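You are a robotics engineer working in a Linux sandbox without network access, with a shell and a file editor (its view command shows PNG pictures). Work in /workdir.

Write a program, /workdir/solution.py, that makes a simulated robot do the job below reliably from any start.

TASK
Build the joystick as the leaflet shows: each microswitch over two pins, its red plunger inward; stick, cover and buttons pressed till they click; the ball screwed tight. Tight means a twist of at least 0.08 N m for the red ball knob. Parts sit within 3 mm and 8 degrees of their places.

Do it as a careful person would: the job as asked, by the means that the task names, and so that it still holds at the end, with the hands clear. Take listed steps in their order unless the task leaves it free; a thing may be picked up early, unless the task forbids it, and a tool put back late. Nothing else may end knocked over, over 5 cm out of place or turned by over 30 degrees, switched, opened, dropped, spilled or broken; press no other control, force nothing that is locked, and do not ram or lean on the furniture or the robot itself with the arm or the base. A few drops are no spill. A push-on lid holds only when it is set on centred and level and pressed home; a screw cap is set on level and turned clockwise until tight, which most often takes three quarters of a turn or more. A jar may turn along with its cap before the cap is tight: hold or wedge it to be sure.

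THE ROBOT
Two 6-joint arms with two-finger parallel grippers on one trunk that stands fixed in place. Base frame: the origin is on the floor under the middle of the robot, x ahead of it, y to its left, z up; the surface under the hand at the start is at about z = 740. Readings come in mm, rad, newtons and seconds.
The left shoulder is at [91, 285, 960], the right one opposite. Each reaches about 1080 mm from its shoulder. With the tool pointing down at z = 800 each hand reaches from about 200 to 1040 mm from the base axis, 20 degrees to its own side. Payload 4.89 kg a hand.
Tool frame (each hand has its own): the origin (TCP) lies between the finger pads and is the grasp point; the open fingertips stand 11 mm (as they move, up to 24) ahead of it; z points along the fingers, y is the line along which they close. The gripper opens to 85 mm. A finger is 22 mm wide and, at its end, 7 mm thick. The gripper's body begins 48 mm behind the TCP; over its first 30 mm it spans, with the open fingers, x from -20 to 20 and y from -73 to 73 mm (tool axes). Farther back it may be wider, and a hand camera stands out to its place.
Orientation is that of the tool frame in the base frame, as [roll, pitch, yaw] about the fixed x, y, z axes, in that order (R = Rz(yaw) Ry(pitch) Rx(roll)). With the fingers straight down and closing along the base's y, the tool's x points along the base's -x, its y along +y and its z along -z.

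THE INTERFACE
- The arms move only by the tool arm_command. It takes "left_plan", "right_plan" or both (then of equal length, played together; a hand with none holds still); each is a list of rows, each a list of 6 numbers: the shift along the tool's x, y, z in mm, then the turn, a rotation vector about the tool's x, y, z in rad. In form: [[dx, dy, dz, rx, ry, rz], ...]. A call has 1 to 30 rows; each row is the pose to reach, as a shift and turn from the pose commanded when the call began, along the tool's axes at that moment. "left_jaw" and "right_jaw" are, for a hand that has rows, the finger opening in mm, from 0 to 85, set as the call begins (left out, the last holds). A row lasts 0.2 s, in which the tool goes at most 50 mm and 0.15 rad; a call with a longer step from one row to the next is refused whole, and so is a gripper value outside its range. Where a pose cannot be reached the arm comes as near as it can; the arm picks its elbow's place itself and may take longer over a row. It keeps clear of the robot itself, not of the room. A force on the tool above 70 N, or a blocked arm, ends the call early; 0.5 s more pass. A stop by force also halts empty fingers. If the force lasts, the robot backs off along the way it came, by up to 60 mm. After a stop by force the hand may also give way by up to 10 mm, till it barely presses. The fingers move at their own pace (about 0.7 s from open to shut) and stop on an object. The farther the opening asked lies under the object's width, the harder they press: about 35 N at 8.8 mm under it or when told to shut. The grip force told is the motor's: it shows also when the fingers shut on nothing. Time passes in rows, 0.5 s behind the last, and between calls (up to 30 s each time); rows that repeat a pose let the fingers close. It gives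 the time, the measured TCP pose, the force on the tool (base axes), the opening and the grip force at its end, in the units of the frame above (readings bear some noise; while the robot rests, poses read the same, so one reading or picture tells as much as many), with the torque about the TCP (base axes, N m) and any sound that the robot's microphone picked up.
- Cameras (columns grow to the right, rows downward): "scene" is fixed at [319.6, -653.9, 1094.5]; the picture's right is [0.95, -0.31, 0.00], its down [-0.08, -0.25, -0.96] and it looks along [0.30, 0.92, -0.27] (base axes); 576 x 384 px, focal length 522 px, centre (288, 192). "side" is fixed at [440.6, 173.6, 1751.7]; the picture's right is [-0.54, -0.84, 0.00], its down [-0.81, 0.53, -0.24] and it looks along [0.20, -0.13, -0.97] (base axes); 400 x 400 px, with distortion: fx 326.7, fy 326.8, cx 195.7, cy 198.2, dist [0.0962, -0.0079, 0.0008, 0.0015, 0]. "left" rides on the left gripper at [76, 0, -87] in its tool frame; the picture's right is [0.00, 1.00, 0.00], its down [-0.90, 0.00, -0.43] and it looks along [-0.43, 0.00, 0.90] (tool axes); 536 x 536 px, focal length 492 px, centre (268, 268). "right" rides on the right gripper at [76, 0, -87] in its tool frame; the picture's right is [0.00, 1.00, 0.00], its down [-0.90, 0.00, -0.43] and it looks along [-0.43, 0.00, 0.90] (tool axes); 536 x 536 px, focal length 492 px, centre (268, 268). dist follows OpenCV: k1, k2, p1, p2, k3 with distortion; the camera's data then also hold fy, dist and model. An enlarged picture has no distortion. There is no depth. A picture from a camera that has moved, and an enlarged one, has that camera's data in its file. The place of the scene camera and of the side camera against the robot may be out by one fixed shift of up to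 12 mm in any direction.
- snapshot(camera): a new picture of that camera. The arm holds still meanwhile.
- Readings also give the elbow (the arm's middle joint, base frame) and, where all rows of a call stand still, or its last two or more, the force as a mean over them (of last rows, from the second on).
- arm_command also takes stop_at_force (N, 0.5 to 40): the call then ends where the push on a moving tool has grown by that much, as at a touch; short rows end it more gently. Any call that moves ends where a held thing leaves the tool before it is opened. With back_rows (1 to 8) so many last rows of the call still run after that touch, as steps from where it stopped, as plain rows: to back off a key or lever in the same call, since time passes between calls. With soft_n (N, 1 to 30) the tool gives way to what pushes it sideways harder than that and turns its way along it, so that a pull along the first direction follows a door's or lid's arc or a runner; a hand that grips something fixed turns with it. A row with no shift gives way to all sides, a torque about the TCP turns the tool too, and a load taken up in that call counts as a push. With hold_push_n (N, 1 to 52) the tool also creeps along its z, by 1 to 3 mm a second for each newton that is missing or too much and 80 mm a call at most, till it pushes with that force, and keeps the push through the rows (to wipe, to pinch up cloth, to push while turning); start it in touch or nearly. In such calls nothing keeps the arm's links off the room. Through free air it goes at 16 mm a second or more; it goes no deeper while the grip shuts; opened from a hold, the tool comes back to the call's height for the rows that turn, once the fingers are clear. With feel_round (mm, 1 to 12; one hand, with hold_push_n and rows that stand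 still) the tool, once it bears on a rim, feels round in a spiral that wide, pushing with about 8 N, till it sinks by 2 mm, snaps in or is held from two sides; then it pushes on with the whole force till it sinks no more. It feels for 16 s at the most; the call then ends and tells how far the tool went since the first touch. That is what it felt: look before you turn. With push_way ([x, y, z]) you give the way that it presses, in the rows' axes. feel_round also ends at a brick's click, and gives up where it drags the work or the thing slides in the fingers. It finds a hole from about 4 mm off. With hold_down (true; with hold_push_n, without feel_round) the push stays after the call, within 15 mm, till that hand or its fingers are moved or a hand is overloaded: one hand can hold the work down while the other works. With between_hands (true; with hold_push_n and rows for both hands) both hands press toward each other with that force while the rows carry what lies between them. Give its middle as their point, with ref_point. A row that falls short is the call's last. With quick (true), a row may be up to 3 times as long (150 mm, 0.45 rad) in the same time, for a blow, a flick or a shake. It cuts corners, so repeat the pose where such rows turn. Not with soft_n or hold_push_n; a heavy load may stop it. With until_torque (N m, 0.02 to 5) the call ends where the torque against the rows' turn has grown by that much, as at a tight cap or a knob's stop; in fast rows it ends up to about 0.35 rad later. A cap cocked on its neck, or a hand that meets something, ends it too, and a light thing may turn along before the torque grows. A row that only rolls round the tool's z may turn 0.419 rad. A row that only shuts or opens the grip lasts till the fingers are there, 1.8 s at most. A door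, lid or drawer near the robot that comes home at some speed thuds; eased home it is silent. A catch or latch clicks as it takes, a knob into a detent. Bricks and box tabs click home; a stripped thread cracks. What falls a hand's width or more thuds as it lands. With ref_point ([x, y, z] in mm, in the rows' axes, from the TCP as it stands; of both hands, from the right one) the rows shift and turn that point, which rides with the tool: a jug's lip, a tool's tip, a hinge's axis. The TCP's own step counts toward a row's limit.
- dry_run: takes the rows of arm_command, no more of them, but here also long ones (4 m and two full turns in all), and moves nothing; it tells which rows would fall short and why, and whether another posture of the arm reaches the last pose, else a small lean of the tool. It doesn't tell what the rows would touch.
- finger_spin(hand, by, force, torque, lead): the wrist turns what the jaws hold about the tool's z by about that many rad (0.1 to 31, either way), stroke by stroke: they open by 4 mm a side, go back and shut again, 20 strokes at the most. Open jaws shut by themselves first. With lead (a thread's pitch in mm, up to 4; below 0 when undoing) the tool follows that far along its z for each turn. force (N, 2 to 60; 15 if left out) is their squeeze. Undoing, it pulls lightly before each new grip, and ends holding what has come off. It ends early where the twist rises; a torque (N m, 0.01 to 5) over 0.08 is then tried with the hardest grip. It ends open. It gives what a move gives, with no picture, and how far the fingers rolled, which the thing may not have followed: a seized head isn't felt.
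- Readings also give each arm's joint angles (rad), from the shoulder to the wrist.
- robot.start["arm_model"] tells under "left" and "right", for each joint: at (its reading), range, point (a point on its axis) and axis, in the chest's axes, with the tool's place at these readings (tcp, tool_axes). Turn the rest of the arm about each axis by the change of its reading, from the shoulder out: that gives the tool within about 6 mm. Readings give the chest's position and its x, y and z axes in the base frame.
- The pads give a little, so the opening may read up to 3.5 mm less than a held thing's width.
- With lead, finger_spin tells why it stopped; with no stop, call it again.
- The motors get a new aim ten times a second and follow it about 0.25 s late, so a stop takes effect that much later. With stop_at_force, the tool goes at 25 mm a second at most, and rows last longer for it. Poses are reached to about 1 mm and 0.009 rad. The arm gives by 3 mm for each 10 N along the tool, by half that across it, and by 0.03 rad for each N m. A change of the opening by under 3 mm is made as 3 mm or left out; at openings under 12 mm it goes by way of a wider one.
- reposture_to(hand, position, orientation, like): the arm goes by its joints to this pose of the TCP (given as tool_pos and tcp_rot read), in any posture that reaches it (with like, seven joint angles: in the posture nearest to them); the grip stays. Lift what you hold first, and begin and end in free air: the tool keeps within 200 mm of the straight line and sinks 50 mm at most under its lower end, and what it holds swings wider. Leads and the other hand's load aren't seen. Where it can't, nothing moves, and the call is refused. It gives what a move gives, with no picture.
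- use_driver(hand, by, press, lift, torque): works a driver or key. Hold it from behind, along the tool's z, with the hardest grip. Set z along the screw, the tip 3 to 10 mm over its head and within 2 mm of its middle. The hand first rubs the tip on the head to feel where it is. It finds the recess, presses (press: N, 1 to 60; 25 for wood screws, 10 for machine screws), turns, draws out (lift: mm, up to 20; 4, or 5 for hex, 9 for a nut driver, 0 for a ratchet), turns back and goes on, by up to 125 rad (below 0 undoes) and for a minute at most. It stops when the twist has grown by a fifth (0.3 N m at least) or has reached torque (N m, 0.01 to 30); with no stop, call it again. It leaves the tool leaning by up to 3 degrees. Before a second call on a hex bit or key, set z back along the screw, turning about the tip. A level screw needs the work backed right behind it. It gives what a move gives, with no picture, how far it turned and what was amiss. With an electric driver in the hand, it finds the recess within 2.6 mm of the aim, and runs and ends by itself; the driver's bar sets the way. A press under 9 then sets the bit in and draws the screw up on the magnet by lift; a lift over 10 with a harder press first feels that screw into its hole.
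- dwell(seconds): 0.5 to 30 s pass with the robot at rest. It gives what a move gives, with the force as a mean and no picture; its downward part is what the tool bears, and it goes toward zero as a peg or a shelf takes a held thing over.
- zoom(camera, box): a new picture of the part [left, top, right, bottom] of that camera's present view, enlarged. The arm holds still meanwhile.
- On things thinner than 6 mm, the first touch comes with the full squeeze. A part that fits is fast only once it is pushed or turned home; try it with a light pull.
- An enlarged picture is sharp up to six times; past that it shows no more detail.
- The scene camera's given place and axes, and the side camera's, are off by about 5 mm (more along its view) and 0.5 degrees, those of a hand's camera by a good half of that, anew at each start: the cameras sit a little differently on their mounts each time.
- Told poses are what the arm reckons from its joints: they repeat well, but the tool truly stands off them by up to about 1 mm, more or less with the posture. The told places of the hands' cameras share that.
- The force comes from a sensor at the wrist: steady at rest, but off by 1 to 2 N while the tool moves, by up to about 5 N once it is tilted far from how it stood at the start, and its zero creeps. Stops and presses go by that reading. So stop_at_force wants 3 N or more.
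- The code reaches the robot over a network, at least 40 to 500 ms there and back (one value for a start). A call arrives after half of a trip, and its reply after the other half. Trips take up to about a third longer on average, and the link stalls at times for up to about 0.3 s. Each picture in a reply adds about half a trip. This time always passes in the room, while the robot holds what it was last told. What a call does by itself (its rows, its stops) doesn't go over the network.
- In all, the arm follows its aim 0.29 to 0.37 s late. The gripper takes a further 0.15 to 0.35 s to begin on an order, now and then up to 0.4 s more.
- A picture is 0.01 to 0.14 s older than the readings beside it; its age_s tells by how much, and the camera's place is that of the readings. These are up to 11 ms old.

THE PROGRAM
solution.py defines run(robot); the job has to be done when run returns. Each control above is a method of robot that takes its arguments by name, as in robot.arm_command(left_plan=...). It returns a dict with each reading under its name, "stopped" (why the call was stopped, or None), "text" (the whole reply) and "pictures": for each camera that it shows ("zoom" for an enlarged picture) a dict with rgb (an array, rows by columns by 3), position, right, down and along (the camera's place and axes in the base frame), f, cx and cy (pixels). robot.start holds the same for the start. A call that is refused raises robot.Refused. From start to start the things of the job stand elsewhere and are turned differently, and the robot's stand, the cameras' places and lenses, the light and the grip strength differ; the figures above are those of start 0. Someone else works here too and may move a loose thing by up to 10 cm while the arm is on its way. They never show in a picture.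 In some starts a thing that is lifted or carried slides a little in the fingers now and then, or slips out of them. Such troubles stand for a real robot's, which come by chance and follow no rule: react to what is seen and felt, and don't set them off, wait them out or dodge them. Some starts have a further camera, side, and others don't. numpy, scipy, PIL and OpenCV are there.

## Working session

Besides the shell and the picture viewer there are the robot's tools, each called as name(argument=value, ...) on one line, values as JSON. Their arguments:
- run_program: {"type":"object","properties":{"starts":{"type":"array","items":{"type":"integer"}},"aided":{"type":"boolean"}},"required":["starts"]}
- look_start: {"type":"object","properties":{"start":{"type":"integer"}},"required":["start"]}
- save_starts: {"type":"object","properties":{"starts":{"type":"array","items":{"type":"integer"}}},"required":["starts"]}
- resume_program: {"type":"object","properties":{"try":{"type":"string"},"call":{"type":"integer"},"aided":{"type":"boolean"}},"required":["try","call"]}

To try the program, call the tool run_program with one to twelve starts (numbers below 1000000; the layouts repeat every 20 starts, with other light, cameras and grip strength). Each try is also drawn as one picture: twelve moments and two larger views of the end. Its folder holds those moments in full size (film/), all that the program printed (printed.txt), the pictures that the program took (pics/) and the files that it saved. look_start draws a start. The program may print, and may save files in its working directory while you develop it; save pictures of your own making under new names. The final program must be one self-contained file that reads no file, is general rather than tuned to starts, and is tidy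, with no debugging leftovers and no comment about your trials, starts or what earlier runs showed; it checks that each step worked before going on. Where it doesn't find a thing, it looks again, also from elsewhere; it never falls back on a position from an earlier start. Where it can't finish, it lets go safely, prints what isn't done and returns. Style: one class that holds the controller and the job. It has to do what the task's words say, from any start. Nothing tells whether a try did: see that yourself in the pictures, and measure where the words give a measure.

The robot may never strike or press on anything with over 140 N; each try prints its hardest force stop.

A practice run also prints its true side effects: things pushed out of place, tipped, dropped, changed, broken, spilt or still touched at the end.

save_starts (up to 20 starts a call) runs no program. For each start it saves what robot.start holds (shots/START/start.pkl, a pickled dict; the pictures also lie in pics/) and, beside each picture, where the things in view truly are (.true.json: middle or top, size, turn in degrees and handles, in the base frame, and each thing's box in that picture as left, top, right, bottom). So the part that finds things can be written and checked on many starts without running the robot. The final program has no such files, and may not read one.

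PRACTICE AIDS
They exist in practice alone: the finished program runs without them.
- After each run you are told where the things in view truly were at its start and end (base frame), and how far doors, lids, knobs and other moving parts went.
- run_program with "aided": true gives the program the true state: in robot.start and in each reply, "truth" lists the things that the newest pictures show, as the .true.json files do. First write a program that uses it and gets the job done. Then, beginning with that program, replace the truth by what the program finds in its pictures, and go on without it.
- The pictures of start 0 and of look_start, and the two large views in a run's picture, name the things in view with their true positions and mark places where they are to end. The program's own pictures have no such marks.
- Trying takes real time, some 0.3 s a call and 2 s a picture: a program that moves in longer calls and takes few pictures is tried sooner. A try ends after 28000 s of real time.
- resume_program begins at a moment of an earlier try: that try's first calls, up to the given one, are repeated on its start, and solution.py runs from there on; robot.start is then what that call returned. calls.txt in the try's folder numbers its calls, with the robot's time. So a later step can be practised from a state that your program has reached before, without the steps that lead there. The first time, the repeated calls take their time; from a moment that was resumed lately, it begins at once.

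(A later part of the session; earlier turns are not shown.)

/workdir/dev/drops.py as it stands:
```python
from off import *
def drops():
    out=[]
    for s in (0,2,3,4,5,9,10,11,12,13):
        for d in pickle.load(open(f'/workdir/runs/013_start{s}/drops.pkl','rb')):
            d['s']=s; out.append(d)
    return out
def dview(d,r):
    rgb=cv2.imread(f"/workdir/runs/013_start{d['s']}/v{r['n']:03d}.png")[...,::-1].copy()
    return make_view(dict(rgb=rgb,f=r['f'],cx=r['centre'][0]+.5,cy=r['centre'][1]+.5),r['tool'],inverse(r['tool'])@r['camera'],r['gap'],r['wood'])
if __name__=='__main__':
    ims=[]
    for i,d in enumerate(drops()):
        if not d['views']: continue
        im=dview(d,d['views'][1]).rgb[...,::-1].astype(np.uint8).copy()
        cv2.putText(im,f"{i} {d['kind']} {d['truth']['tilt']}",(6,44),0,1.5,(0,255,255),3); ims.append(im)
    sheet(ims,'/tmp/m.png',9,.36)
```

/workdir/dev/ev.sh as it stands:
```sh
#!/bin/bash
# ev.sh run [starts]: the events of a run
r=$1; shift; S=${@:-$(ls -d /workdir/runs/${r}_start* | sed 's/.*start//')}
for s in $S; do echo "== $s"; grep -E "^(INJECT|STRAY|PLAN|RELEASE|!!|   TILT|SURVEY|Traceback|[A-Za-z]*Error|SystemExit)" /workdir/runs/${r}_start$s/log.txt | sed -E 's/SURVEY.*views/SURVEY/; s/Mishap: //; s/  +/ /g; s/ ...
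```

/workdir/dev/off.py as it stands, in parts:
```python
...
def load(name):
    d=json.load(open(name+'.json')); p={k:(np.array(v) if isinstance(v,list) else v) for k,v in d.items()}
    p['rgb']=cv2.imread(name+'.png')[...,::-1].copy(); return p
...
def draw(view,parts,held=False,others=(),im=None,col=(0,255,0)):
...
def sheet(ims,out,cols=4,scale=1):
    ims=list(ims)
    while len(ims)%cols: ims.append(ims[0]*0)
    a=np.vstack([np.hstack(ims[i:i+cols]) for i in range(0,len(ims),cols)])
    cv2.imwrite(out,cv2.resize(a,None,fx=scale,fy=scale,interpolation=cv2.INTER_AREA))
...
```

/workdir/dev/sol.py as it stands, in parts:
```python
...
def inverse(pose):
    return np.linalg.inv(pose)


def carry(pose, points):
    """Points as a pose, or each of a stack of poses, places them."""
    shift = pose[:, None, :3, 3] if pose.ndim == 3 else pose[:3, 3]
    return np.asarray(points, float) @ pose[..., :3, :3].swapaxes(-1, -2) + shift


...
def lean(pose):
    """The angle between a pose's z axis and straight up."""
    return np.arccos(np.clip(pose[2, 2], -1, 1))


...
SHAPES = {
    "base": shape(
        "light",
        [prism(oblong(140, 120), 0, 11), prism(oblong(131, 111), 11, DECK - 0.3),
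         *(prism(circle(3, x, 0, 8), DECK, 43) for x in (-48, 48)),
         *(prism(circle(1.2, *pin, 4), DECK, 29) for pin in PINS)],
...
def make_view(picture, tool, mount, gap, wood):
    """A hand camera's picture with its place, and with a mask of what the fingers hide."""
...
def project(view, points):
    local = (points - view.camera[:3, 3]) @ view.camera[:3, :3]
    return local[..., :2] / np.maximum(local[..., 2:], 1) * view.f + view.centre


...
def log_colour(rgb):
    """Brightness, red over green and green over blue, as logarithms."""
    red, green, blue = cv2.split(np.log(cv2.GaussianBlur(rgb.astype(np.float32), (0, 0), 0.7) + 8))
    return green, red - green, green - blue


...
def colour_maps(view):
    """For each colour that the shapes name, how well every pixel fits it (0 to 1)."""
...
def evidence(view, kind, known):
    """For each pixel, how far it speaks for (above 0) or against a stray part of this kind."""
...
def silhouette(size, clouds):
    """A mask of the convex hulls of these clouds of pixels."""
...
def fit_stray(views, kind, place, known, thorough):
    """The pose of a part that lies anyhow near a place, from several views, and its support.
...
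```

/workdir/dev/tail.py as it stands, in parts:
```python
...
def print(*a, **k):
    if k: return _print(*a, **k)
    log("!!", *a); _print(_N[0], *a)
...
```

```bash
cd /workdir; sed -n 330,650p src/e_class.py; cat dev/tail.py; cat dev/inject.py
```

```text
        across, up = patch(400, 260, 20, thing.pose[1, 3], 130).T
        foot = max(self.far_end, carry(thing.pose, skin)[:, 0].max() + 10)
        points = np.r_[points, np.c_[foot + 0.35 * up, across, TABLE + up]]
        best, least = None, HOPELESS
        for cost, width, grip in rank_grips(thing, self.known(but=thing)):
            if cost > least:
                break
            if clearance(hand_boxes(width + 1), grip, skin) < 0:
                continue
            tool = thing.pose @ grip
            for spare in (12, 6):
                room = clearance(hand_boxes(width + spare), tool, points)
                for hand in SIDE:
                    total = (cost + 2 * max(0, 4 - room) + HOPELESS * (room < 0.7) - spare / 4
                             + 0.4 * reach_cost(hand, tool) + 3 + 2 * (hand != self.hand))
                    if total < least:
                        least = total
                        best = SimpleNamespace(hand=hand, grip=grip, width=width, spare=spare)
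        return best

    def grasp(self, thing, grip, width):
        """Goes from just before a part onto it, and shuts the fingers."""
        goal, opening = thing.pose @ grip, self.gap()
        way = (self.aim[self.hand] - goal)[2, 3] / goal[2, 2]
        self.line_up(goal @ frame(z=way), 0.7)
        start = self.aim[self.hand]
        self.move(start @ frame(z=-way), 3.0, stop_at_force=6.0)
        if (inverse(self.tool()) @ goal)[2, 3] < 2.5:
            self.set_jaw(width - 10)
            if abs(self.gap() - width) < 1 + 0.06 * width:
                in_hand = inverse(self.tool()) @ thing.pose
                in_hand[1, 3] = inverse(grip)[1, 3]
                self.held = SimpleNamespace(kind=thing.kind, pose=in_hand, width=self.gap())
                return
            self.set_jaw(opening)
        self.move(start, 10)
        raise self.upset(f"the fingers missed the {thing.kind}")

    def pick(self, plan):
        """Finds an upright part again from above and from close by, and takes it."""
        thing, grip, kind = plan.thing, plan.grip, plan.thing.kind
        spec, model = KIT[kind], SHAPES[kind]
        self.loose = [other for other in self.loose if other is not thing]
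        self.use(plan.hand)
        self.travel(at_height(thing.pose @ grip, TRAVEL), jaw=max(50, spec.width + 12))
        seen = best_things(spot_things(self.look(), [kind], thing.pose[:2, 3], 12), {kind: 1}, 0.4)
        if not seen:
            raise RuntimeError(f"the {kind} is not where it was")
        thing.pose = min(like_seats(kind, at_height(seen[0].pose, TABLE)),
                         key=lambda same: abs(heading(inverse(thing.pose) @ same)))

        above = raised(thing.pose @ grip, model.height - spec.tip + 8)
        self.move(at_height(above, TRAVEL), jaw=spec.width + 12)
        self.move(above, 25, rest=2)
        view = self.look(carry(thing.pose, [0, 0, model.height / 2]), 2.2 * model.radius + 30)
        pose, support = fit_standing(view, kind, thing.pose, 0.8, 0.02)
        if support < 0.6:
            raise RuntimeError(f"the {kind} is not where it was")
        thing.pose = at_height(pose, TABLE)
        self.grasp(thing, grip, spec.width)

    def check_hold(self):
        held = self.held
        if self.gap() < held.width - 5:
            self.held = None
            raise self.upset(f"the {held.kind} slipped out")

    def carry_to(self, goal):
        """Carries the held part over goal, no higher than hand and load need to clear all."""
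        points = self.obstacles()
        bodies = [box_corners(box) for box in hand_boxes(self.gap())]
        bodies.append(carry(self.held.pose, SHAPES[self.held.kind].hull))
        height = TABLE
        for pose in path(self.hand, at_height(self.tool(), 0), at_height(goal, 0), 10):
            for body in (carry(pose, body) for body in bodies):
                middle = (body.min(0) + body.max(0))[:2] / 2
                radius = np.linalg.norm(body[:, :2] - middle, axis=1).max() + 30
                under = points[np.linalg.norm(points[:, :2] - middle, axis=1) < radius]
                height = max(height, under[:, 2].max(initial=TABLE) + 10 - body[:, 2].min())
        self.rise(height, step=20)
        self.check_hold()
        arrived = self.move(at_height(goal, self.aim[self.hand][2, 3]), rest=2)
        self.check_hold()
        if not arrived:
            raise self.upset("the arm was stopped on its way")

    def measure_hold(self, view):
        """Brings the held part's place in the hand up to date. Returns whether it was seen."""
        model, pose = SHAPES[self.held.kind], view.tool @ self.held.pose
        pads = view.tool @ frame(z=fingertip(view.gap) - 4)
        twist = 0.03 if model.period else 0
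        fits = []
        for spread in ([1, 0.4, 1, 0.006, 0.02, twist], [3, 0.4, 3, 0.006, 0.12, 2 * twist]):
            fits.append(fit_edges(view, [(model, pose)], pads, spread, held=True))
            if fits[-1][1] > 0.8:
                break
        motion, support = max(fits, key=lambda fit: fit[1])
        if support > 0.5:
            self.held.pose = inverse(view.tool) @ motion @ pose
        return support > 0.5 and abs(view.gap - self.held.width) < 0.8 + 0.03 * view.gap

    def let_go(self, spare=8):
        """Opens the fingers a little and draws them off the part."""
        held, self.held = self.held, None
        self.set_jaw(held.width + spare)
        back = max(0, depth_in_hand(held.kind, held.pose, held.width)) + 10
        self.move(self.aim[self.hand] @ frame(z=-back), 6)

    def free_place(self, pitch, height):
        """A pose at which the tool, so pitched, sets its load on a free place among the kit."""
        hand, model, points = self.hand, SHAPES[self.held.kind], self.obstacles()
        places = patch(700, 900, 12, 600, 0)
        inside = [cv2.pointPolygonTest(self.ground, place.tolist(), False) > 0 for place in places]
        places = places[inside]
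        space = KDTree(points[:, :2]).query(places)[0] - model.radius
        spots = np.c_[places, np.full(len(places), TABLE + 1)]
        space[overlap(spots[:, None], self.known()) > 0] = -100
        # A steep tool leans to its own side, where the arm keeps clear of itself and the table.
        turn = np.clip(wrist_turn(hand, self.tool()), -1.6, 1.6)
        if abs(pitch) > 0.3:
            turn = SIDE[hand] * np.sign(pitch) * np.pi / 2
        options = []
        for index in np.argsort(-space)[:300]:
            goal = frame(*places[index])
            for _ in range(2):
                goal = frame(yaw=mid_yaw(hand, goal) + turn) @ FINGERS_DOWN @ frame(pitch=pitch)
                load = (goal @ self.held.pose @ model.middle)[:2, 3]
                goal = frame(*(places[index] - load), TABLE + height) @ goal
            room = clearance(hand_boxes(self.gap() + 8), goal, points)
            merit = min(space[index], 70) + 5 * min(room, 15) - 0.1 * apart(goal, self.tool())
            options.append((merit - 3 * reach_cost(hand, goal), goal))
        return max(options, key=lambda option: option[0])[1]

    def put_down(self):
        """Sets the held part on the table, as nearly upright as the hand can turn it."""
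        held = self.held
        _, pitch, height = plan_release(held.kind, held.pose[None], held.width)
        goal = self.free_place(pitch[0], height[0])
        self.carry_to(goal)
        if self.lower(goal[2, 3] + 6, 4.0) < 1.5:
            self.lower(goal[2, 3] - 4, 1.0, 3.0)
        self.upset_at = (self.tool() @ held.pose @ SHAPES[held.kind].middle)[:3, 3]
        self.let_go()

    def shift(self, thing):
        """Moves a part that lies anyhow to a free place; or else a neighbour that hems it in."""
        near = [t for t in self.loose if t.kind in KIT and apart(t.pose, thing.pose) < 110]
        for other in sorted(near, key=lambda t: apart(t.pose, thing.pose)):
            plan = self.plan_shift(other)
            if plan:
                break
        else:
            raise RuntimeError(f"there is no room to grip the {thing.kind}")
        self.loose = [t for t in self.loose if t is not other]
        self.use(plan.hand)
        goal = other.pose @ plan.grip
        back = max(10, depth_in_hand(other.kind, inverse(plan.grip), plan.width)) + 15
        high = max(back, (goal[2, 3] - TRAVEL) / goal[2, 2])
        self.travel(goal @ frame(z=-high), jaw=plan.width + plan.spare)
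        self.move(goal @ frame(z=-back), 20, rest=2)
        self.grasp(other, plan.grip, plan.width)
        self.put_down()
        if not self.examine(other.kind, self.upset_at):
            raise RuntimeError(f"the {other.kind} is not where it was set down")

    def fetch(self, kind):
        """Takes a loose part of this kind, after making room round it if there is none."""
        for _ in range(4):
            self.tidy()
            plans = [self.plan_pick(thing) for thing in self.loose if thing.kind == kind]
            if not plans:
                raise RuntimeError(f"no {kind} is to be seen")
            plan = min(plans, key=lambda plan: plan.cost)
            if plan.room >= 2.5:
                return self.pick(plan)
            self.shift(plan.thing)
        raise RuntimeError(f"there is no room to grip the {kind}")

    def tidy(self):
        """Stands every loose part upright on the table."""
        for _ in range(8):
            strays = [thing for thing in self.loose if thing.kind in KIT and not stands(thing)]
            if not strays:
                self.upset_at = None
                return
            self.shift(max(strays, key=lambda thing: thing.pose[2, 3]))
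        raise RuntimeError("a part does not stay upright")

    # ------------------------------------------------------------ building in

    def hover(self, seat):
        """Carries the held part over its seat, and measures both it and the base there."""
        kind, model = self.held.kind, SHAPES[self.held.kind]
        goal = self.base @ seat @ inverse(self.held.pose)
        if kind == "cover":
            goal = goal @ frame(-65)
        self.carry_to(goal)
        close = view = self.look()
        if kind not in ("cover", "plate"):
            middle = carry(view.tool @ self.held.pose, [0, 0, model.height / 2])
            close = self.look(middle, 2 * model.radius + 0.5 * model.height + 20)
        if not self.measure_hold(close):
            raise RuntimeError(f"the {kind} does not sit well in the fingers")
        if not self.locate_base(view, others=[(model, view.tool @ self.held.pose)]):
            raise RuntimeError("the base is not where it was")

    def insert(self, seat):
        """Lowers the held part onto its seat. Returns how far above the seat it stopped."""
        goal = self.base @ seat @ inverse(self.held.pose)
        self.line_up(goal, 1.0)
        self.lower(goal[2, 3] + KIT[self.held.kind].lead_in + 2, 4.0)
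        self.line_up(goal, 0.45)
        self.check_hold()
        return self.lower(goal[2, 3] - 1, 1.5) - 1

    def press_home(self):
        """Pushes the held part down, harder each time, until it clicks."""
        for force in (20, 27, 34):
            if not self.fastened:
                self.follow({self.hand: [self.aim[self.hand]] * 10}, hold_push_n=force)
                self.aim[self.hand] = raised(self.tool(), -0.45 * self.force()[2])
        self.move(at_height(self.aim[self.hand], self.tool()[2, 3]), 3)
        return self.fastened

    def screw_tight(self):
        """Spins the ball down its thread, then tightens it and measures the twist."""
        hand = self.hand
        for _ in range(6):
            self.call("finger_spin", hand=hand, by=25.0, force=25, torque=0.06, lead=1.0)
            self.aim[hand] = self.tool()
            if not self.reading["stopped"]:
                continue
            self.set_jaw(0)
            start, rest = self.aim[hand], self.reading[hand + "_ft_torque"][2]
            self.follow({hand: [start @ frame(yaw=0.02 * row) for row in range(1, 31)]},
                        until_torque=TIGHT)
            twist = self.reading[hand + "_ft_torque"][2] - rest
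            if twist > 0.6 * TIGHT:
                return True
        return False

    def check_seated(self, kind, seat):
        """Looks whether a part that was let go sits in its place."""
        model = SHAPES[kind]
        self.rise(TRAVEL + 25 * (kind == "ball"), rest=2, jaw=60)
        view = self.look()
        self.built.append((kind, seat))
        seen = self.locate_base(view)
        self.built.pop()
        pose = self.base @ seat
        spread = [0.7, 0.7, 1.0, 0.01, 0.01, 0.02 if model.period else 0]
        motion, support = fit_edges(view, [(model, pose)], pose, spread, self.assembly())
        if not seen or support < 0.5 or np.linalg.norm((motion @ pose - pose)[:3, 3]) > 2.5:
            raise self.upset(f"the {kind} does not sit in its place")
        self.built.append((kind, seat))

    def build_in(self, kind):
        spec = KIT[kind]
        self.fetch(kind)
        _, seat = self.choose_seat(self.hand, kind, inverse(self.held.pose))
        self.fastened = False
        for _ in range(3):
            self.hover(seat)
            short = self.insert(seat)
            if spec.clicks:
                home = -3 < short < spec.lead_in and self.press_home()
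            else:
                home = short < (spec.lead_in - 3 if kind == "ball" else 1.5)
            if home:
                break
        else:
            raise RuntimeError(f"the {kind} does not go in")
        if kind == "ball":
            self.fastened = self.screw_tight()
        self.let_go(3 if kind == "switch" else 8)
        if kind == "ball" and not self.fastened:
            raise self.upset("the ball does not come tight")
        self.check_seated(kind, seat)

    # ------------------------------------------------------------ the job

    def to_do(self):
        """The parts that are still to be built in, in the leaflet's order."""
        return [kind for kind in KIT for _ in self.free_seats(kind)]

    def take_stock(self, mishaps):
        """Frees the hand and finds everything anew."""
        if self.held:
            self.put_down()
        views = self.survey(wary=self.upset_at is not None or mishaps > 1)
        if mishaps:
            self.find_strays(views)

    def build(self):
        """Works step by step, and gives up when one step keeps going wrong."""
        uncalibrated, mishaps = list(SIDE), 0
        while self.to_do() and mishaps < 7:
            try:
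                if mishaps or self.base is None:
                    self.take_stock(mishaps)
                if uncalibrated:
                    self.calibrate(uncalibrated[0])
                    del uncalibrated[0]
                elif self.to_do():
                    self.build_in(self.to_do()[0])
                mishaps = 0
            except (RuntimeError, self.robot.Refused) as mishap:
                print(f"Mishap: {mishap}.")
                mishaps += 1
        with suppress(RuntimeError, self.robot.Refused):
            if self.held:
                self.put_down()
        self.rise(TRAVEL + 80)
        if self.to_do():
            print("Not built in:", ", ".join(self.to_do()))


def run(robot):
    JoystickBuilder(robot).build()


# ======== DEV
import time as _time, pickle as _pickle, traceback as _tb
_LOG = open("log.txt", "w"); _N = [0]; _T0 = _time.time(); _REC = []; _SEEN = set(); _STRAY = []
np.set_printoptions(suppress=True, precision=2, linewidth=200)
def log(*a):
    print(*a, file=_LOG); _LOG.flush()
def _short(P):
    s = to_steps(P); return f"[{s[0]:.2f} {s[1]:.2f} {s[2]:.2f} | {s[3]:.3f} {s[4]:.3f} {s[5]:.3f}]"
def _name(m): return next(k for k, v in SHAPES.items() if v is m)
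_fit = fit_edges
_QUIET = [False]
def fit_edges(view, parts, pivot, spread, others=(), held=False, plain=False):
    M, s = _fit(view, parts, pivot, spread, others, held, plain)
    if not _QUIET[0] and not plain:
        log("   fit", view.n, _name(parts[0][0]), len(parts), "held" if held else "", _short(inverse(pivot) @ M @ pivot), f"sup {s:.2f}")
        _REC.append(dict(n=view.n, tool=view.tool, camera=view.camera, f=view.f, centre=view.centre, gap=view.gap, wood=view.wood,
                         parts=[(_name(m), p) for m, p in parts], pivot=pivot, spread=spread, others=[(_name(m), p) for m, p in others], held=held, M=M, sup=s))
    return M, s
_ls = least_squares
def least_squares(*a, **k):
    r = _ls(*a, **k); log("   calib", np.round(r.x, 4).tolist(), "max", np.abs(r.fun).max().round(2)); return r
class Dev(JoystickBuilder):
    pics = 0
    def call(self, control, **a):
        _N[0] += 1
        if _N[0] > 1300 or self.reading["time_s"] > 4500 or _time.time() - _T0 > 4200: raise SystemExit("budget")
        r = super().call(control, **a)
        if control in ("snapshot", "zoom"):
            p = next(iter(r["pictures"].values())); cv2.imwrite(f"v{_N[0]:03d}.png", p["rgb"][..., ::-1])
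            for t in r.get("truth") or []:
                key = (t["name"], tuple(t["centre"]), t.get("tilt"))
                if (t.get("tilt") or 0) > 3 and "leaflet" not in t["name"] and key not in _SEEN: _SEEN.add(key); log("   TILT", t["name"], t["centre"], t["tilt"])
            return r
        h = self.hand; R = self.reading
        opts = {k: v for k, v in a.items() if not k.endswith("_plan")}
        extra = [l for l in r["text"].split("\n") if not l.startswith(("left", "right", "chest", "time")) and l != R["stopped"]]
        e = (self.tool(h) - self.aim[h])[:3, 3]
        log(_N[0], f"t{R['time_s']:.0f}", h[0], control[:3], len(a.get(h + "_plan", [])), opts or "", "pos", R[h + "_tool_pos"], f"y{np.degrees(heading(self.tool(h))):.0f}", f"tilt{180 - np.degrees(lean(self.tool(h))):.0f}", "err", e.round(1).tolist(),
            "F", R[h + "_wrist_force"], "Tz", R[h + "_ft_torque"][2], "gap", R[h + "_finger_gap"], (R["stopped"] or "").replace("the force on the tool changed by as much as was asked; the commanded pose now lies on the row's line, as far along as the tool got", "TOUCH"), extra or "")
        return r
    def look(self, *a, **k):
        v = super().look(*a, **k); v.n = _N[0]; return v
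    def survey(self, *a, **k):
        _QUIET[0] = True
        try: views = super().survey(*a, **k)
        finally: _QUIET[0] = False
        log("SURVEY base", self.base[:2, 3], round(np.degrees(heading(self.base))), [(t.kind, t.pose[:2, 3].round().tolist(), round(float(t.quality), 2)) for t in self.loose], "views", len(views), "missing", dict(self.missing(self.loose)))
        return views
    def plan_shift(self, thing):
        p = super().plan_shift(thing)
        log("PLAN", thing.kind, f"lean {np.degrees(lean(thing.pose)):.0f}", p and (p.hand, p.width, p.spare, f"tilt {180 - np.degrees(lean(thing.pose @ p.grip)):.0f}"))
        return p
    def let_go(self, *a):
        if not a: log("RELEASE", self.held.kind, f"lean {np.degrees(lean(self.tool() @ self.held.pose)):.0f} tool {180 - np.degrees(lean(self.tool())):.0f}", self.tool()[:3, 3].round())
        return super().let_go(*a)
_fs = fit_stray
def fit_stray(views, kind, place, known, thorough):
    P, s = _fs(views, kind, place, known, thorough)
    log("STRAY", views[0].n, kind, np.round(place), "thorough" * thorough, "->", carry(P, [0, 0, SHAPES[kind].height / 2]).round(1), f"lean {np.degrees(lean(P)):.0f} sup {s:.2f}")
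    _STRAY.append(dict(views=[dict(n=v.n, tool=v.tool, camera=v.camera, f=v.f, centre=v.centre, gap=v.gap, wood=v.wood) for v in views], kind=kind, place=place, known=[(_name(m), p) for m, p in known], P=P, sup=s))
    return P, s
def _wrap(name):
    f = getattr(JoystickBuilder, name)
    def g(self, *a, **k):
        log("--", name, [x for x in a if isinstance(x, (str, int, float))], f"wall {_time.time() - _T0:.0f}")
        r = f(self, *a, **k)
        if isinstance(r, (bool, float, np.floating, np.bool_)): log("   ->", name, round(float(r), 2))
        return r
    setattr(Dev, name, g)
_print = print
def print(*a, **k):
    if k: return _print(*a, **k)
    log("!!", *a); _print(_N[0], *a)
for _n in ("fetch", "insert", "put_down", "screw_tight", "calibrate", "check_seated", "shift"):
    if hasattr(JoystickBuilder, _n): _wrap(_n)
_CLASS = [Dev]
def run(robot):
    b = _CLASS[0](robot)
    try: b.build()
    except BaseException:
        log(_tb.format_exc()); print(_tb.format_exc()[-400:])
    _pickle.dump(_REC, open("fits.pkl", "wb")); _pickle.dump(_STRAY, open("strays.pkl", "wb"))
    print("built", len(b.built), "calls", _N[0], "t", b.reading["time_s"], "wall", round(_time.time() - _T0))

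class Inject(Dev):
    """Lets parts fall on purpose, to exercise the recovery."""
    def __init__(self, robot):
        super().__init__(robot)
        self.rng = np.random.default_rng(int(abs(robot.start["left_tool_pos"][0] * 10 + robot.start["right_tool_pos"][1] * 10)) + SALT)
        self.todo = set(self.rng.choice(POOL, COUNT, replace=False).tolist()); self.arm = False
    def hover(self, seat):
        n = len(self.built)
        if n not in self.todo: return super().hover(seat)
        self.todo.remove(n); w = self.held.width; kind = self.held.kind
        if kind not in ("plate", "cover") and self.rng.random() < TOSS:
            pitch = self.rng.uniform(1.0, 1.25); goal = self.free_place(pitch, 50.0); self.carry_to(goal)
            self.lower(TABLE + self.rng.uniform(35, 60), 4.0); self.set_jaw(w + 14); log("INJECT toss", kind)
            self.move(self.aim[self.hand] @ frame(z=-40)); self.set_jaw(w - 10); self.check_hold()
        self.arm = True
        return super().hover(seat)
    def move(self, goal, step=40.0, rest=0, **options):
        if not (self.arm and rest == 2 and self.held): return super().move(goal, step, rest, **options)
        self.arm = False; w = self.held.width
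        poses = path(self.hand, self.aim[self.hand], goal, step); k = int(self.rng.integers(len(poses))) if self.rng.random() < 0.6 else len(poses) - 1
        if k > 2: self.follow({self.hand: poses[:k - 2]})
        self.follow({self.hand: poses[max(0, k - 2):k + 1]}, jaw=w + 8); log("INJECT slip", self.held.kind, k, len(poses))
        self.set_jaw(w - 10)
        return False
_CLASS[0] = Inject
```

```bash
cd /workdir; N=45 dev/ev.sh 014 6 8 14
```

```text
== 6
SURVEY 2 missing {}
INJECT toss stick
!! the stick slipped out.
 TILT steel stick [484.0, -116.0, 748.0] 96
SURVEY 10 missing {stick: 1}
STRAY 133 stick [ 498 -104 754] -> [ 484.6 -116.2 748.5] lean 96 sup 0.85
PLAN stick lean 96 (right, 20, 12, tilt 26)
RELEASE stick lean 0 tool 70 [491 -76 761]
STRAY 152 stick [491 -55 781] -> [491.1 -54 778 ] lean 0 sup 0.98
INJECT slip plate 2 3
!! the plate slipped out.
SURVEY 10 missing {plate: 1}
STRAY 209 plate [732 -26 744] -> [733 -2 744] lean 0 sup 0.96
PLAN plate lean 0 None
!! there is no room to grip the plate.
SURVEY 2 missing {}
PLAN plate lean 0 None
!! there is no room to grip the plate.
SURVEY 2 missing {}
PLAN plate lean 0 None
!! there is no room to grip the plate.
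SURVEY 2 missing {}
PLAN plate lean 0 None
!! there is no room to grip the plate.
SURVEY 2 missing {}
PLAN plate lean 0 None
!! there is no room to grip the plate.
SURVEY 2 missing {}
PLAN plate lean 0 None
!! there is no room to grip the plate.
!! Not built in: plate, cover, button, button, washer, ball
!! built 5 calls 228 t 479.2 wall 543
== 8
SURVEY 2 missing {}
INJECT toss switch
!! the switch slipped out.
SURVEY 10 missing {switch: 1}
STRAY 68 switch [ 510 -161 760] -> [ 547.9 -121.9 818.6] lean 86 sup 0.00
STRAY 68 switch [ 510 -161 760] thorough -> [ 544.6 -121.4 824.5] lean 93 sup 0.00
STRAY 74 switch [ 366 -160 745] -> [ 320 -130.2 756.8] lean 150 sup 0.14
STRAY 74 switch [ 366 -160 745] thorough -> [ 318.9 -129.7 756.3] lean 144 sup 0.15
STRAY 80 switch [ 366 -112 745] -> [314.5 -95.5 757.6] lean 126 sup 0.11
STRAY 80 switch [ 366 -112 745] thorough -> [ 368 -138.9 820.6] lean 123 sup 0.21
STRAY 86 switch [522 -68 745] -> [524.1 -72.5 752.4] lean 62 sup 0.42
STRAY 86 switch [522 -68 745] thorough -> [522.5 -71.7 745.5] lean 3 sup 0.99
INJECT toss stick
!! the stick slipped out.
 TILT steel stick [724.0, -72.0, 748.0] 96
SURVEY 10 missing {stick: 1}
STRAY 177 stick [714 -56 754] -> [723.6 -71.8 748 ] lean 96 sup 0.74
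PLAN stick lean 96 (right, 20, 12, tilt 19)
RELEASE stick lean 99 tool 16 [713 -72 771]
 TILT steel stick [721.0, -99.0, 748.0] 96
STRAY 194 stick [ 722 -102 749] -> [719.9 -98.7 747.4] lean 97 sup 0.77
PLAN stick lean 97 (right, 10, 12, tilt 7)
RELEASE stick lean 97 tool 2 [720 -96 771]
STRAY 211 stick [ 721 -102 748] -> [719.8 -98.7 747.6] lean 97 sup 0.86
PLAN stick lean 97 (right, 10, 12, tilt 7)
RELEASE stick lean 97 tool 2 [ 723 -113 769]
 TILT steel stick [720.0, -99.0, 748.0] 96
STRAY 228 stick [ 721 -102 748] -> [719.4 -99.1 747.4] lean 97 sup 0.76
PLAN stick lean 97 (right, 20, 12, tilt 18)
RELEASE stick lean 99 tool 16 [715 -71 771]
 TILT steel stick [721.0, -100.0, 748.0] 96
STRAY 245 stick [ 721 -102 747] -> [720.2 -99.3 747.1] lean 98 sup 0.81
PLAN stick lean 98 (right, 20, 12, tilt 17)
RELEASE stick lean 99 tool 16 [716 -71 770]
STRAY 262 stick [ 721 -103 747] -> [720.3 -99.5 747.2] lean 98 sup 0.81
PLAN stick lean 98 (right, 10, 12, tilt 8)
RELEASE stick lean 98 tool 2 [720 -94 771]
STRAY 281 stick [ 722 -102 748] -> [720.5 -99.1 747.3] lean 97 sup 0.80
PLAN stick lean 97 (right, 10, 12, tilt 8)
RELEASE stick lean 98 tool 2 [720 -95 771]
 TILT steel stick [720.0, -100.0, 748.0] 96
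STRAY 299 stick [ 721 -103 747] -> [718.9 -99 747.6] lean 98 sup 0.73
PLAN stick lean 98 (right, 10, 12, tilt 7)
RELEASE stick lean 98 tool 2 [720 -95 770]
STRAY 318 stick [ 721 -103 747] -> [720.3 -99.9 746.7] lean 97 sup 0.78
== 14
SURVEY 6 missing {}
!! the switch slipped out.
SURVEY 10 missing {switch: 1}
STRAY 70 switch [ 648 -189 760] -> [ 677.2 -219.4 749.9] lean 29 sup 0.34
STRAY 70 switch [ 648 -189 760] thorough -> [ 678 -218.9 745.4] lean 4 sup 0.96
INJECT slip switch 7 8
!! the switch slipped out.
 TILT microswitch [614.0, -177.0, 745.0] 180
SURVEY 10 missing {switch: 1}
STRAY 143 switch [ 610 -178 745] -> [ 646 -139.1 821.5] lean 96 sup 0.00
STRAY 143 switch [ 610 -178 745] thorough -> [ 651.8 -142 805.5] lean 142 sup 0.00
STRAY 149 switch [601 -85 760] -> [563 -94.1 780.9] lean 119 sup 0.43
STRAY 149 switch [601 -85 760] thorough -> [ 572 -100.1 769.2] lean 142 sup 0.33
STRAY 156 switch [368 224 745] -> [334.4 221.1 748.3] lean 165 sup 0.14
STRAY 156 switch [368 224 745] thorough -> [334.4 225.2 754.5] lean 63 sup 0.37
STRAY 162 switch [368 58 745] -> [319.1 38.3 756.5] lean 24 sup 0.19
STRAY 162 switch [368 58 745] thorough -> [319.2 38.3 755.5] lean 24 sup 0.17
STRAY 169 switch [ 858 -156 745] -> [ 846.5 -152 776.7] lean 137 sup 0.08
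STRAY 169 switch [ 858 -156 745] thorough -> [ 845.5 -153.8 779.7] lean 131 sup 0.09
STRAY 175 switch [364 -88 745] -> [318.1 -71.8 765.2] lean 168 sup 0.14
STRAY 175 switch [364 -88 745] thorough -> [316 -70.2 763.1] lean 167 sup 0.12
!! no switch is to be seen.
SURVEY 10 missing {switch: 1}
STRAY 197 switch [ 610 -178 745] -> [ 648.6 -139.2 814.6] lean 93 sup 0.00
STRAY 197 switch [ 610 -178 745] thorough -> [ 647.9 -146.8 823.5] lean 88 sup 0.00
STRAY 204 switch [368 224 745] -> [334.6 220.7 748.8] lean 166 sup 0.16
STRAY 204 switch [368 224 745] thorough -> [334.7 226.5 752.2] lean 62 sup 0.44
STRAY 210 switch [368 60 745] -> [317.9 42.8 753.9] lean 38 sup 0.16
STRAY 210 switch [368 60 745] thorough -> [317.4 42.8 754.6] lean 39 sup 0.17
STRAY 217 switch [366 -42 745] -> [320.9 -33.2 770.5] lean 177 sup 0.14
STRAY 217 switch [366 -42 745] thorough -> [321.5 -33.6 770 ] lean 8 sup 0.15
STRAY 224 switch [368 158 745] -> [340.2 198.2 760.3] lean 134 sup 0.17
STRAY 224 switch [368 158 745] thorough -> [339.6 200 757.9] lean 131 sup 0.18
STRAY 231 switch [366 -88 745] -> [318.1 -69.4 760.5] lean 166 sup 0.12
STRAY 231 switch [366 -88 745] thorough -> [317.8 -69.4 761.3] lean 171 sup 0.14
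!! no switch is to be seen.
SURVEY 10 missing {switch: 1}
STRAY 253 switch [ 610 -178 745] -> [ 649.9 -144 820.7] lean 69 sup 0.00
STRAY 253 switch [ 610 -178 745] thorough -> [ 646.4 -142.4 816.3] lean 93 sup 0.00
STRAY 260 switch [368 224 745] -> [334.6 220.3 748.7] lean 166 sup 0.13
STRAY 260 switch [368 224 745] thorough -> [334.4 226.4 752.5] lean 62 sup 0.42
STRAY 267 switch [ 366 -192 745] -> [ 322.9 -160.3 758.6] lean 155 sup 0.14
STRAY 267 switch [ 366 -192 745] thorough -> [ 323.1 -160.1 759.2] lean 156 sup 0.13
STRAY 274 switch [368 62 745] -> [318.8 41.9 757.4] lean 29 sup 0.18
STRAY 274 switch [368 62 745] thorough -> [322.6 41.1 759 ] lean 154 sup 0.13
```

```bash
cd /workdir; N=36 dev/ev.sh 014 15 16 7
```

```text
== 15
SURVEY 4 missing {}
INJECT toss switch
!! the switch slipped out.
SURVEY 10 missing {switch: 1, plate: 1}
STRAY 52 switch [ 675 -320 760] -> [ 715.1 -356 820.4] lean 78 sup 0.00
STRAY 52 switch [ 675 -320 760] thorough -> [ 714.4 -359 820.4] lean 105 sup 0.00
STRAY 58 switch [ 710 -230 745] -> [ 700.1 -227.4 745.5] lean 1 sup 0.98
STRAY 64 plate [ 675 -320 760] -> [ 726.7 -312.8 869.1] lean 59 sup 0.00
STRAY 64 plate [ 675 -320 760] thorough -> [ 753.2 -333.9 843.6] lean 62 sup 0.00
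STRAY 70 plate [780 -60 744] -> [775.8 -31.8 744 ] lean 1 sup 0.98
INJECT slip stick 5 6
!! the stick slipped out.
 TILT steel stick [747.0, -34.0, 748.0] 96
SURVEY 10 missing {stick: 1}
STRAY 184 stick [ 914 -474 754] -> [ 923.6 -514.8 751.2] lean 97 sup 0.18
STRAY 184 stick [ 914 -474 754] thorough -> [ 904.8 -497 745.2] lean 91 sup 0.20
STRAY 190 stick [744 -16 754] -> [746.5 -33.6 747.1] lean 98 sup 0.79
PLAN stick lean 98 None
PLAN plate lean 0 None
!! there is no room to grip the stick.
SURVEY 10 missing {stick: 1}
STRAY 212 stick [ 914 -474 754] -> [ 924.3 -514.6 751.2] lean 98 sup 0.17
STRAY 212 stick [ 914 -474 754] thorough -> [ 904.5 -497.3 746.7] lean 90 sup 0.21
STRAY 218 stick [746 -16 754] -> [746.6 -33.7 748 ] lean 96 sup 0.75
PLAN stick lean 96 (right, 10, 12, tilt 15)
RELEASE stick lean 98 tool 2 [ 698 -264 773]
 TILT steel stick [695.0, -266.0, 748.0] 96
STRAY 235 stick [ 696 -271 750] -> [ 694.7 -265.8 747.6] lean 97 sup 0.71
PLAN stick lean 97 (right, 20, 12, tilt 27)
RELEASE stick lean 0 tool 70 [503 -76 762]
STRAY 253 stick [503 -55 781] -> [505.3 -59.3 777.6] lean 15 sup 0.46
STRAY 253 stick [503 -55 781] thorough -> [503.3 -54.7 778.1] lean 0 sup 0.98
!! the stick does not sit in its place.
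SURVEY 10 missing {stick: 1}
STRAY 298 stick [ 914 -474 754] -> [ 925 -514.8 749.7] lean 102 sup 0.16
STRAY 298 stick [ 914 -474 754] thorough -> [ 909.7 -495.6 750.5] lean 101 sup 0.14
== 16
SURVEY 2 missing {}
INJECT slip stick 2 5
!! the stick slipped out.
SURVEY 10 missing {stick: 1}
STRAY 124 stick [592 -84 754] -> [591.8 -83.2 777.8] lean 0 sup 0.98
INJECT slip cover 20 21
!! the cover slipped out.
 TILT joystick cover [701.0, -39.0, 793.0] 33
SURVEY 10 missing {cover: 1}
STRAY 201 cover [726 -66 760] -> [701.6 -37.4 786.4] lean 24 sup 0.41
STRAY 201 cover [726 -66 760] thorough -> [701.3 -38.5 792.2] lean 33 sup 0.94
PLAN cover lean 33 (right, 44, 12, tilt 9)
!! the fingers missed the cover.
SURVEY 10 missing {cover: 1}
STRAY 230 cover [698 -68 764] -> [701.7 -39.2 792.2] lean 29 sup 0.74
PLAN cover lean 29 (right, 44, 12, tilt 5)
!! the fingers missed the cover.
 TILT joystick cover [701.0, -38.0, 793.0] 33
SURVEY 10 missing {cover: 1}
STRAY 260 cover [703 -52 760] -> [702.4 -37.7 787.3] lean 22 sup 0.39
STRAY 260 cover [703 -52 760] thorough -> [701.5 -38.6 792.5] lean 33 sup 0.96
PLAN cover lean 33 (right, 44, 12, tilt 8)
!! the fingers missed the cover.
SURVEY 10 missing {cover: 1}
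STRAY 287 cover [698 -68 764] -> [701.3 -38.4 792.7] lean 33 sup 0.98
PLAN cover lean 33 (right, 44, 12, tilt 9)
!! the fingers missed the cover.
SURVEY 10 missing {cover: 1}
STRAY 314 cover [698 -68 764] -> [701.4 -38.2 792.5] lean 33 sup 0.97
PLAN cover lean 33 (right, 44, 12, tilt 9)
!! the fingers missed the cover.
SURVEY 10 missing {cover: 1}
STRAY 343 cover [698 -68 764] -> [701.3 -38.9 792 ] lean 29 sup 0.97
PLAN cover lean 29 (right, 44, 12, tilt 5)
!! the fingers missed the cover.
!! Not built in: cover, button, button, washer, ball
== 7
SURVEY 10 missing {}
INJECT toss switch
!! the switch slipped out.
SURVEY 10 missing {switch: 1}
STRAY 124 switch [467 276 760] -> [421.3 234.7 769.7] lean 107 sup 0.43
STRAY 124 switch [467 276 760] thorough -> [425.7 235.6 772.9] lean 98 sup 0.63
PLAN switch lean 98 (left, 18.4, 12, tilt 41)
!! the fingers missed the switch.
SURVEY 10 missing {switch: 1}
STRAY 153 switch [457 247 760] -> [418.1 211.3 775.2] lean 109 sup 0.35
STRAY 153 switch [457 247 760] thorough -> [418.6 224.3 773.8] lean 109 sup 0.43
STRAY 159 switch [284 500 745] -> [271.8 532 746.1] lean 9 sup 0.26
STRAY 159 switch [284 500 745] thorough -> [278.7 537.1 751.6] lean 117 sup 0.31
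STRAY 165 switch [506 200 745] -> [503.4 204.4 751.2] lean 70 sup 0.52
STRAY 165 switch [506 200 745] thorough -> [501.5 203.1 746 ] lean 4 sup 1.00
INJECT slip plate 3 4
!! the plate slipped out.
 TILT yellow gate plate [715.0, 105.0, 744.0] 180
SURVEY 10 missing {plate: 1}
STRAY 246 plate [609 109 760] -> [688.9 91 808.8] lean 81 sup 0.10
STRAY 246 plate [609 109 760] thorough -> [698.9 109.1 772.3] lean 30 sup 0.29
STRAY 252 plate [716 130 744] -> [715.6 105.1 744 ] lean 0 sup 0.96
 TILT yellow gate plate [735.0, 182.0, 744.0] 180
!! the plate is not where it was.
SURVEY 10 missing {plate: 1}
STRAY 280 plate [740 156 744] -> [735.1 182 744.3] lean 1 sup 0.99
 TILT yellow gate plate [609.0, 110.0, 842.0] 180
 TILT yellow gate plate [608.0, 109.0, 775.0] 180
INJECT slip cover 16 17
!! the cover slipped out.
 TILT joystick cover [635.0, 199.0, 783.0] 17
SURVEY 10 missing {cover: 1, button: 1}
STRAY 332 cover [642 212 764] -> [635 198.7 783 ] lean 17 sup 0.98
STRAY 338 button [560 246 754] -> [556.6 247.6 754.8] lean 1 sup 0.94
PLAN cover lean 17 (left, 44, 12, tilt 9)
RELEASE cover lean 1 tool 10 [646 388 800]
```

```bash
cd /workdir; cat dev/t2.py; cat dev/off.py; grep -n "STRAY 143" -B8 runs/014_start14/log.txt | head -30 | cut -c1-220; ls runs/014_start14/v14*
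```

```text
from drops import *
import sys
from multiprocessing import Pool
import os
D=drops()
def known_of(i):
    d=D[i]; K=[(SHAPES['base'],d['base'])]+[(SHAPES[k],d['base']@s) for k,s in d['built']]+[(SHAPES[k],p) for k,p in d['loose']]
    return K+[(SHAPES[D[j]['kind']],RES[j]) for j in range(i) if D[j]['s']==d['s'] and j in RES]
try: RES=pickle.load(open('/tmp/res.pkl','rb'))
except: RES={}
def one(i):
    d=D[i]; V=[dview(d,r) for r in d['views']]; t0=time.time(); K=known_of(i)
    place=(V[1].tool@frame(-40))[:2,3]
    P,s=fit_stray(V,d['kind'],place,K,int(os.environ.get('TH',0))); m=SHAPES[d['kind']]
    sk=carry(P,m.skin); c=carry(P,[0,0,m.height/2])
    v=V[1]; im=draw(v,[(m,P)],others=K); mask=silhouette(536,[project(v,carry(P,so.corners)) for so in m.solids])
    cv2.drawContours(im,cv2.findContours(mask,0,1)[0],-1,(255,0,255),2)
    return i,P,f"{i} {d['kind'][:4]} {np.degrees(lean(P)):.0f}/{d['truth']['tilt']} d{np.linalg.norm(c-d['truth']['centre']):.0f} s{s*100:.0f} {time.time()-t0:.0f}s",im
if __name__=='__main__':
    sel=[i for i,d in enumerate(D) if d['views'] and (len(sys.argv)<2 or d['kind'] in sys.argv or str(i) in sys.argv)]
    R=Pool(2).map(one,sel)
    for i,P,t,im in R: print(t); RES[i]=P; cv2.putText(im,str(i),(6,44),0,1.5,(0,255,255),3)
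    pickle.dump(RES,open('/tmp/res.pkl','wb')); n=len(R); c=min(n,5 if n<16 else 9)
    sheet([r[3] for r in R],'/tmp/m.png',c,min(1,3.2/c))
import json,pickle,numpy as np,cv2,time,glob
import sol
from sol import *
NOM=np.eye(4); NOM[:3,:3]=np.c_[[0,1,0],[-.9031,0,-.4294],[-.4294,0,.9031]]; NOM[:3,3]=[76.3,0,-87]
def told(pic):
    T=np.eye(4); T[:3,:3]=np.c_[pic['right'],pic['down'],pic['along']]; T[:3,3]=pic['position']; return T
def toolof(r,h): return frame(*r[h+'_tool_pos'],*r[h+'_tcp_rot'][::-1])
def load(name):
    d=json.load(open(name+'.json')); p={k:(np.array(v) if isinstance(v,list) else v) for k,v in d.items()}
    p['rgb']=cv2.imread(name+'.png')[...,::-1].copy(); return p
def viewof(pic,r,h,e=np.zeros(6),wood=None):
    tool=toolof(r,h); return make_view(pic,tool,inverse(tool)@told(pic)@from_steps(e),r[h+'_finger_gap'],wood if wood is not None else wood_colour(pic['rgb']))
def draw(view,parts,held=False,others=(),im=None,col=(0,255,0)):
    if im is None:
        im=(255*(view.rgb[...,::-1]/255.)**.6).astype(np.uint8).copy()
        cs,_=cv2.findContours(view.hidden,cv2.RETR_LIST,cv2.CHAIN_APPROX_NONE); cv2.drawContours(im,cs,-1,(255,128,0),1)
    if parts:
        P,T,C=visible_edges(view,parts,others,held)
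        if len(P):
            u,n=outward(view,P,T); sc=view.f/np.linalg.norm(P.mean(0)-view.camera[:3,3]); tol=max(1,.2*sc); off=edge_offsets(view,u,n,C,1.5*tol)
            for q,o in zip(u,off): cv2.circle(im,(int(q[0]*16),int(q[1]*16)),14,col if abs(o)<tol else (0,0,255),-1,cv2.LINE_AA,4)
    return im
def sheet(ims,out,cols=4,scale=1):
    ims=list(ims)
    while len(ims)%cols: ims.append(ims[0]*0)
    a=np.vstack([np.hstack(ims[i:i+cols]) for i in range(0,len(ims),cols)])
    cv2.imwrite(out,cv2.resize(a,None,fx=scale,fy=scale,interpolation=cv2.INTER_AREA))
NAMES={'joystick base':'base','microswitch':'switch','yellow gate plate':'plate','white dust washer':'washer','steel stick':'stick','joystick cover':'cover','red fire button':'button','red ball knob':'ball','pink stick holder':'holder','black memory pack':'pack'}
def truth(s):
    T={}
    for f in glob.glob(f'/workdir/shots/{s%20}/pics/*.true.json'):
        for t in json.load(open(f))['things']:
            if t['name'] in NAMES:
                k=NAMES[t['name']]; P=frame(*t['centre'][:2],740,np.radians(t['yaw']))@{'switch':frame(3.5,-1.2),'base':frame(0,-2)}.get(k,np.eye(4))
                T[(k,tuple(t['centre']))]=(k,P)
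    return list(T.values())
144-132 t317 r arm 9 {'left_jaw': 85.0, 'right_jaw': 85.0} pos [714.0, -130.1, 1032.5] y0 tilt15 err [-0.1, -0.1, -0.2] F [-0.4, 0.5, 0.6] Tz 0.05 gap 85.1  
145-135 t329 r arm 11 {'left_jaw': 85.0, 'right_jaw': 85.0} pos [453.7, -330.2, 1032.9] y0 tilt15 err [-0.4, -0.2, 0.2] F [-0.5, -0.2, 0.3] Tz 0.01 gap 85.1  
146-138 t337 r arm 9 {'left_jaw': 85.0, 'right_jaw': 85.0} pos [713.9, -329.7, 1032.8] y0 tilt15 err [-0.2, 0.3, 0.1] F [-0.1, 0.3, 0.2] Tz 0.03 gap 85.1  
147-SURVEY base [582.73 -85.86] -88 [('plate', [509.0, -231.0], 1.0), ('washer', [425.0, -117.0], 1.0), ('holder', [613.0, -213.0], 1.0), ('stick', [685.0, -113.0], 1.0), ('ball', [767.0, -218.0], 1.0), ('cover', [560.0,
148-141 t346 l arm 10  pos [450.1, 479.6, 999.5] y-0 tilt0 err [0.1, -0.4, -0.5] F [-0.2, 0.0, 0.3] Tz -0.01 gap 85.1  
149-142 t350 r arm 14 {'right_jaw': 85.0} pos [599.6, -138.9, 890.2] y-75 tilt0 err [-0.1, 0.5, 0.2] F [0.3, 0.1, 0.4] Tz 0.0 gap 85.1  
150-144 t354 r arm 13 {'right_jaw': 85.0} pos [571.0, -185.8, 889.7] y11 tilt0 err [0.3, -0.2, -0.3] F [-0.1, 0.5, 0.1] Tz 0.02 gap 85.1  
151-146 t358 r arm 13 {'right_jaw': 85.0} pos [614.4, -217.5, 890.0] y97 tilt0 err [-0.4, 0.2, 0.0] F [0.0, 0.1, -0.3] Tz -0.01 gap 85.1  
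152:STRAY 143 switch [ 610. -178.  745.]  -> [ 646.  -139.1  821.5] lean 96 sup 0.00
153:STRAY 143 switch [ 610. -178.  745.] thorough -> [ 651.8 -142.   805.5] lean 142 sup 0.00
runs/014_start14/v140.png
runs/014_start14/v143.png
runs/014_start14/v145.png
runs/014_start14/v147.png
runs/014_start14/v149.png
```

```bash
cd /workdir; cat > dev/st.py <<'E'
"""st.py RUN START n [n..] : replays fit_stray calls (env FIT=1 refits, TH thorough) and draws them"""
from off import *
import sys,os
def strays(run,s): return pickle.load(open(f'/workdir/runs/{run}_start{s}/strays.pkl','rb'))
def vload(run,s,r):
    pic=dict(rgb=cv2.imread(f'/workdir/runs/{run}_start{s}/v{r["n"]:03d}.png')[...,::-1].copy(),f=r['f'],cx=r['centre'][0]+.5,cy=r['centre'][1]+.5)
    return make_view(pic,r['tool'],inverse(r['tool'])@r['camera'],r['gap'],r['wood'])
def case(run,s,n):
    d=[d for d in strays(run,s) if d['views'][0]['n']==n][-1]
    return d,[vload(run,s,r) for r in d['views']],[(SHAPES[k],p) for k,p in d['known']]
def pictures(V,kind,P,K,ev=True):
    m=SHAPES[kind]; out=[]
    for v in V:
        im=draw(v,[(m,P)],others=K); mask=silhouette(536,[project(v,carry(P,so.corners)) for so in m.solids])
        cv2.drawContours(im,cv2.findContours(mask,0,1)[0],-1,(255,0,255),1); out.append(im)
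    if ev:
        for v in V: out.append(cv2.cvtColor(((evidence(v,kind,K)+.5)*255).clip(0,255).astype(np.uint8),cv2.COLOR_GRAY2BGR))
    return out
if __name__=='__main__':
    run,s=sys.argv[1:3]; ims=[]
    for n in sys.argv[3:]:
        d,V,K=case(run,s,int(n)); P,sup=d['P'],d['sup']
        if os.environ.get('FIT'): P,sup=fit_stray(V,d['kind'],d['place'],K,int(os.environ.get('TH',0)))
        print(n,d['kind'],d['place'].round(),carry(P,[0,0,SHAPES[d['kind']].height/2]).round(1),round(np.degrees(lean(P))),round(sup,2))
        ims+=pictures(V,d['kind'],P,K,not os.environ.get('NOEV'))
    sheet(ims,'/tmp/m.png',3 if len(ims)<10 else 6,0.7 if len(ims)<10 else 0.5)
E
cd dev; OMP_NUM_THREADS=1 python3 st.py 014 14 143
```

```text
143 switch [ 610. -178.  745.] [ 651.8 -142.   805.5] 142 0.0
```

View /tmp/m.png

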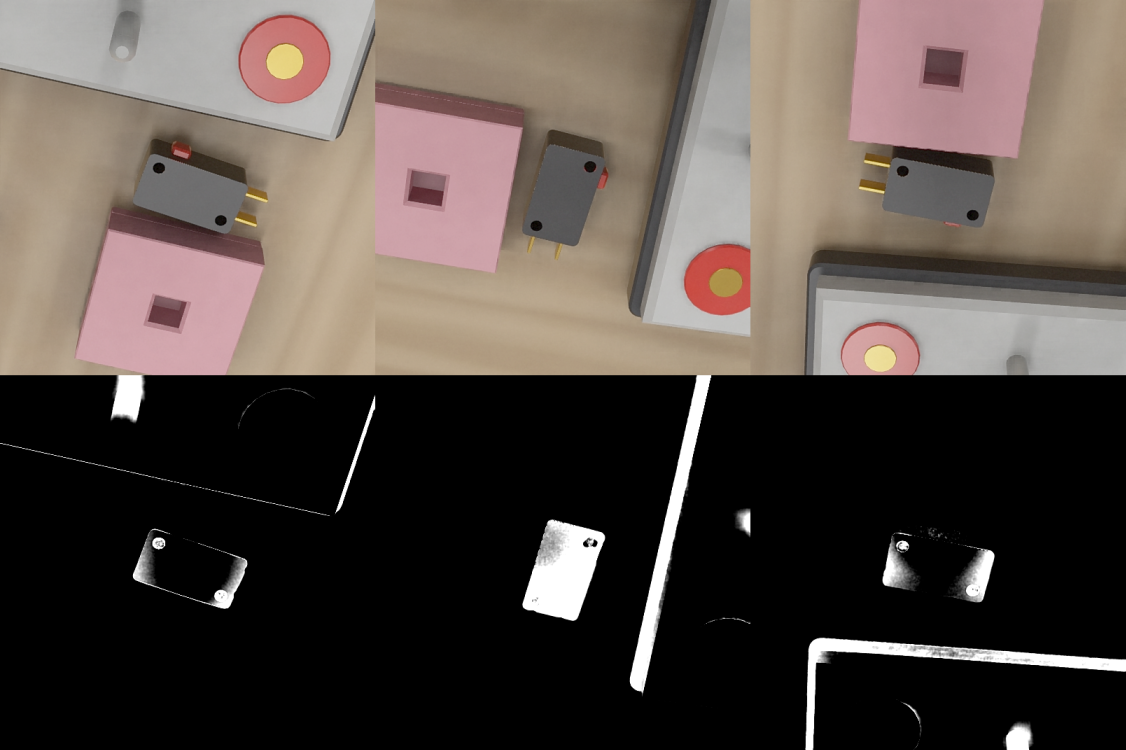

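```bash
cd /workdir/dev; OMP_NUM_THREADS=1 python3 - <<'E'
from st import *
d,V,K=case('014',14,143)
for v,(px,py) in zip(V,[(270,275),(270,260),(270,270)]):
    print(v.wood, v.rgb[py,px], v.rgb[py-60,px-100], v.rgb[480,30])
    light, red, yellow = (c - np.float32(w) for c, w in zip(log_colour(v.rgb), v.wood))
    cool = -(0.16 * red + 0.25 * yellow) / 0.088
    print('  light',light[py,px],'red',red[py,px],'yel',yellow[py,px],'cool',cool[py,px], {k:round(float(m[py,px]),2) for k,m in colour_maps(v).items()})
E
```

```text
[4.7836246  0.17361736 0.25529432] [64. 64. 64.] [104.  87.  72.] [144. 121.  94.]
  light -0.5091295 red -0.16645908 yel -0.2600584 cool 1.0414551 {'table': 0.0, 'dark': 0.0, 'light': 1.0, 'white': 1.0, 'red': 0.0, 'reddish': 0.0, 'warm': 0.0, 'steel': 0.0, 'yellow': 0.0}
[4.7836246  0.17361736 0.25529432] [43. 43. 43.] [170. 114. 123.] [137. 112.  81.]
  light -0.8599396 red -0.16089225 yel -0.26281643 cool 1.039169 {'table': 0.0, 'dark': 1.0, 'light': 0.08, 'white': 0.78, 'red': 0.0, 'reddish': 0.0, 'warm': 0.0, 'steel': 0.0, 'yellow': 0.0}
[4.7836246  0.17361736 0.25529432] [49. 49. 49.] [82. 67. 50.] [119. 100.  77.]
  light -0.73215437 red -0.1683855 yel -0.25549936 cool 1.0320059 {'table': 0.0, 'dark': 0.0, 'light': 1.0, 'white': 1.0, 'red': 0.0, 'reddish': 0.0, 'warm': 0.0, 'steel': 0.0, 'yellow': 0.0}
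```

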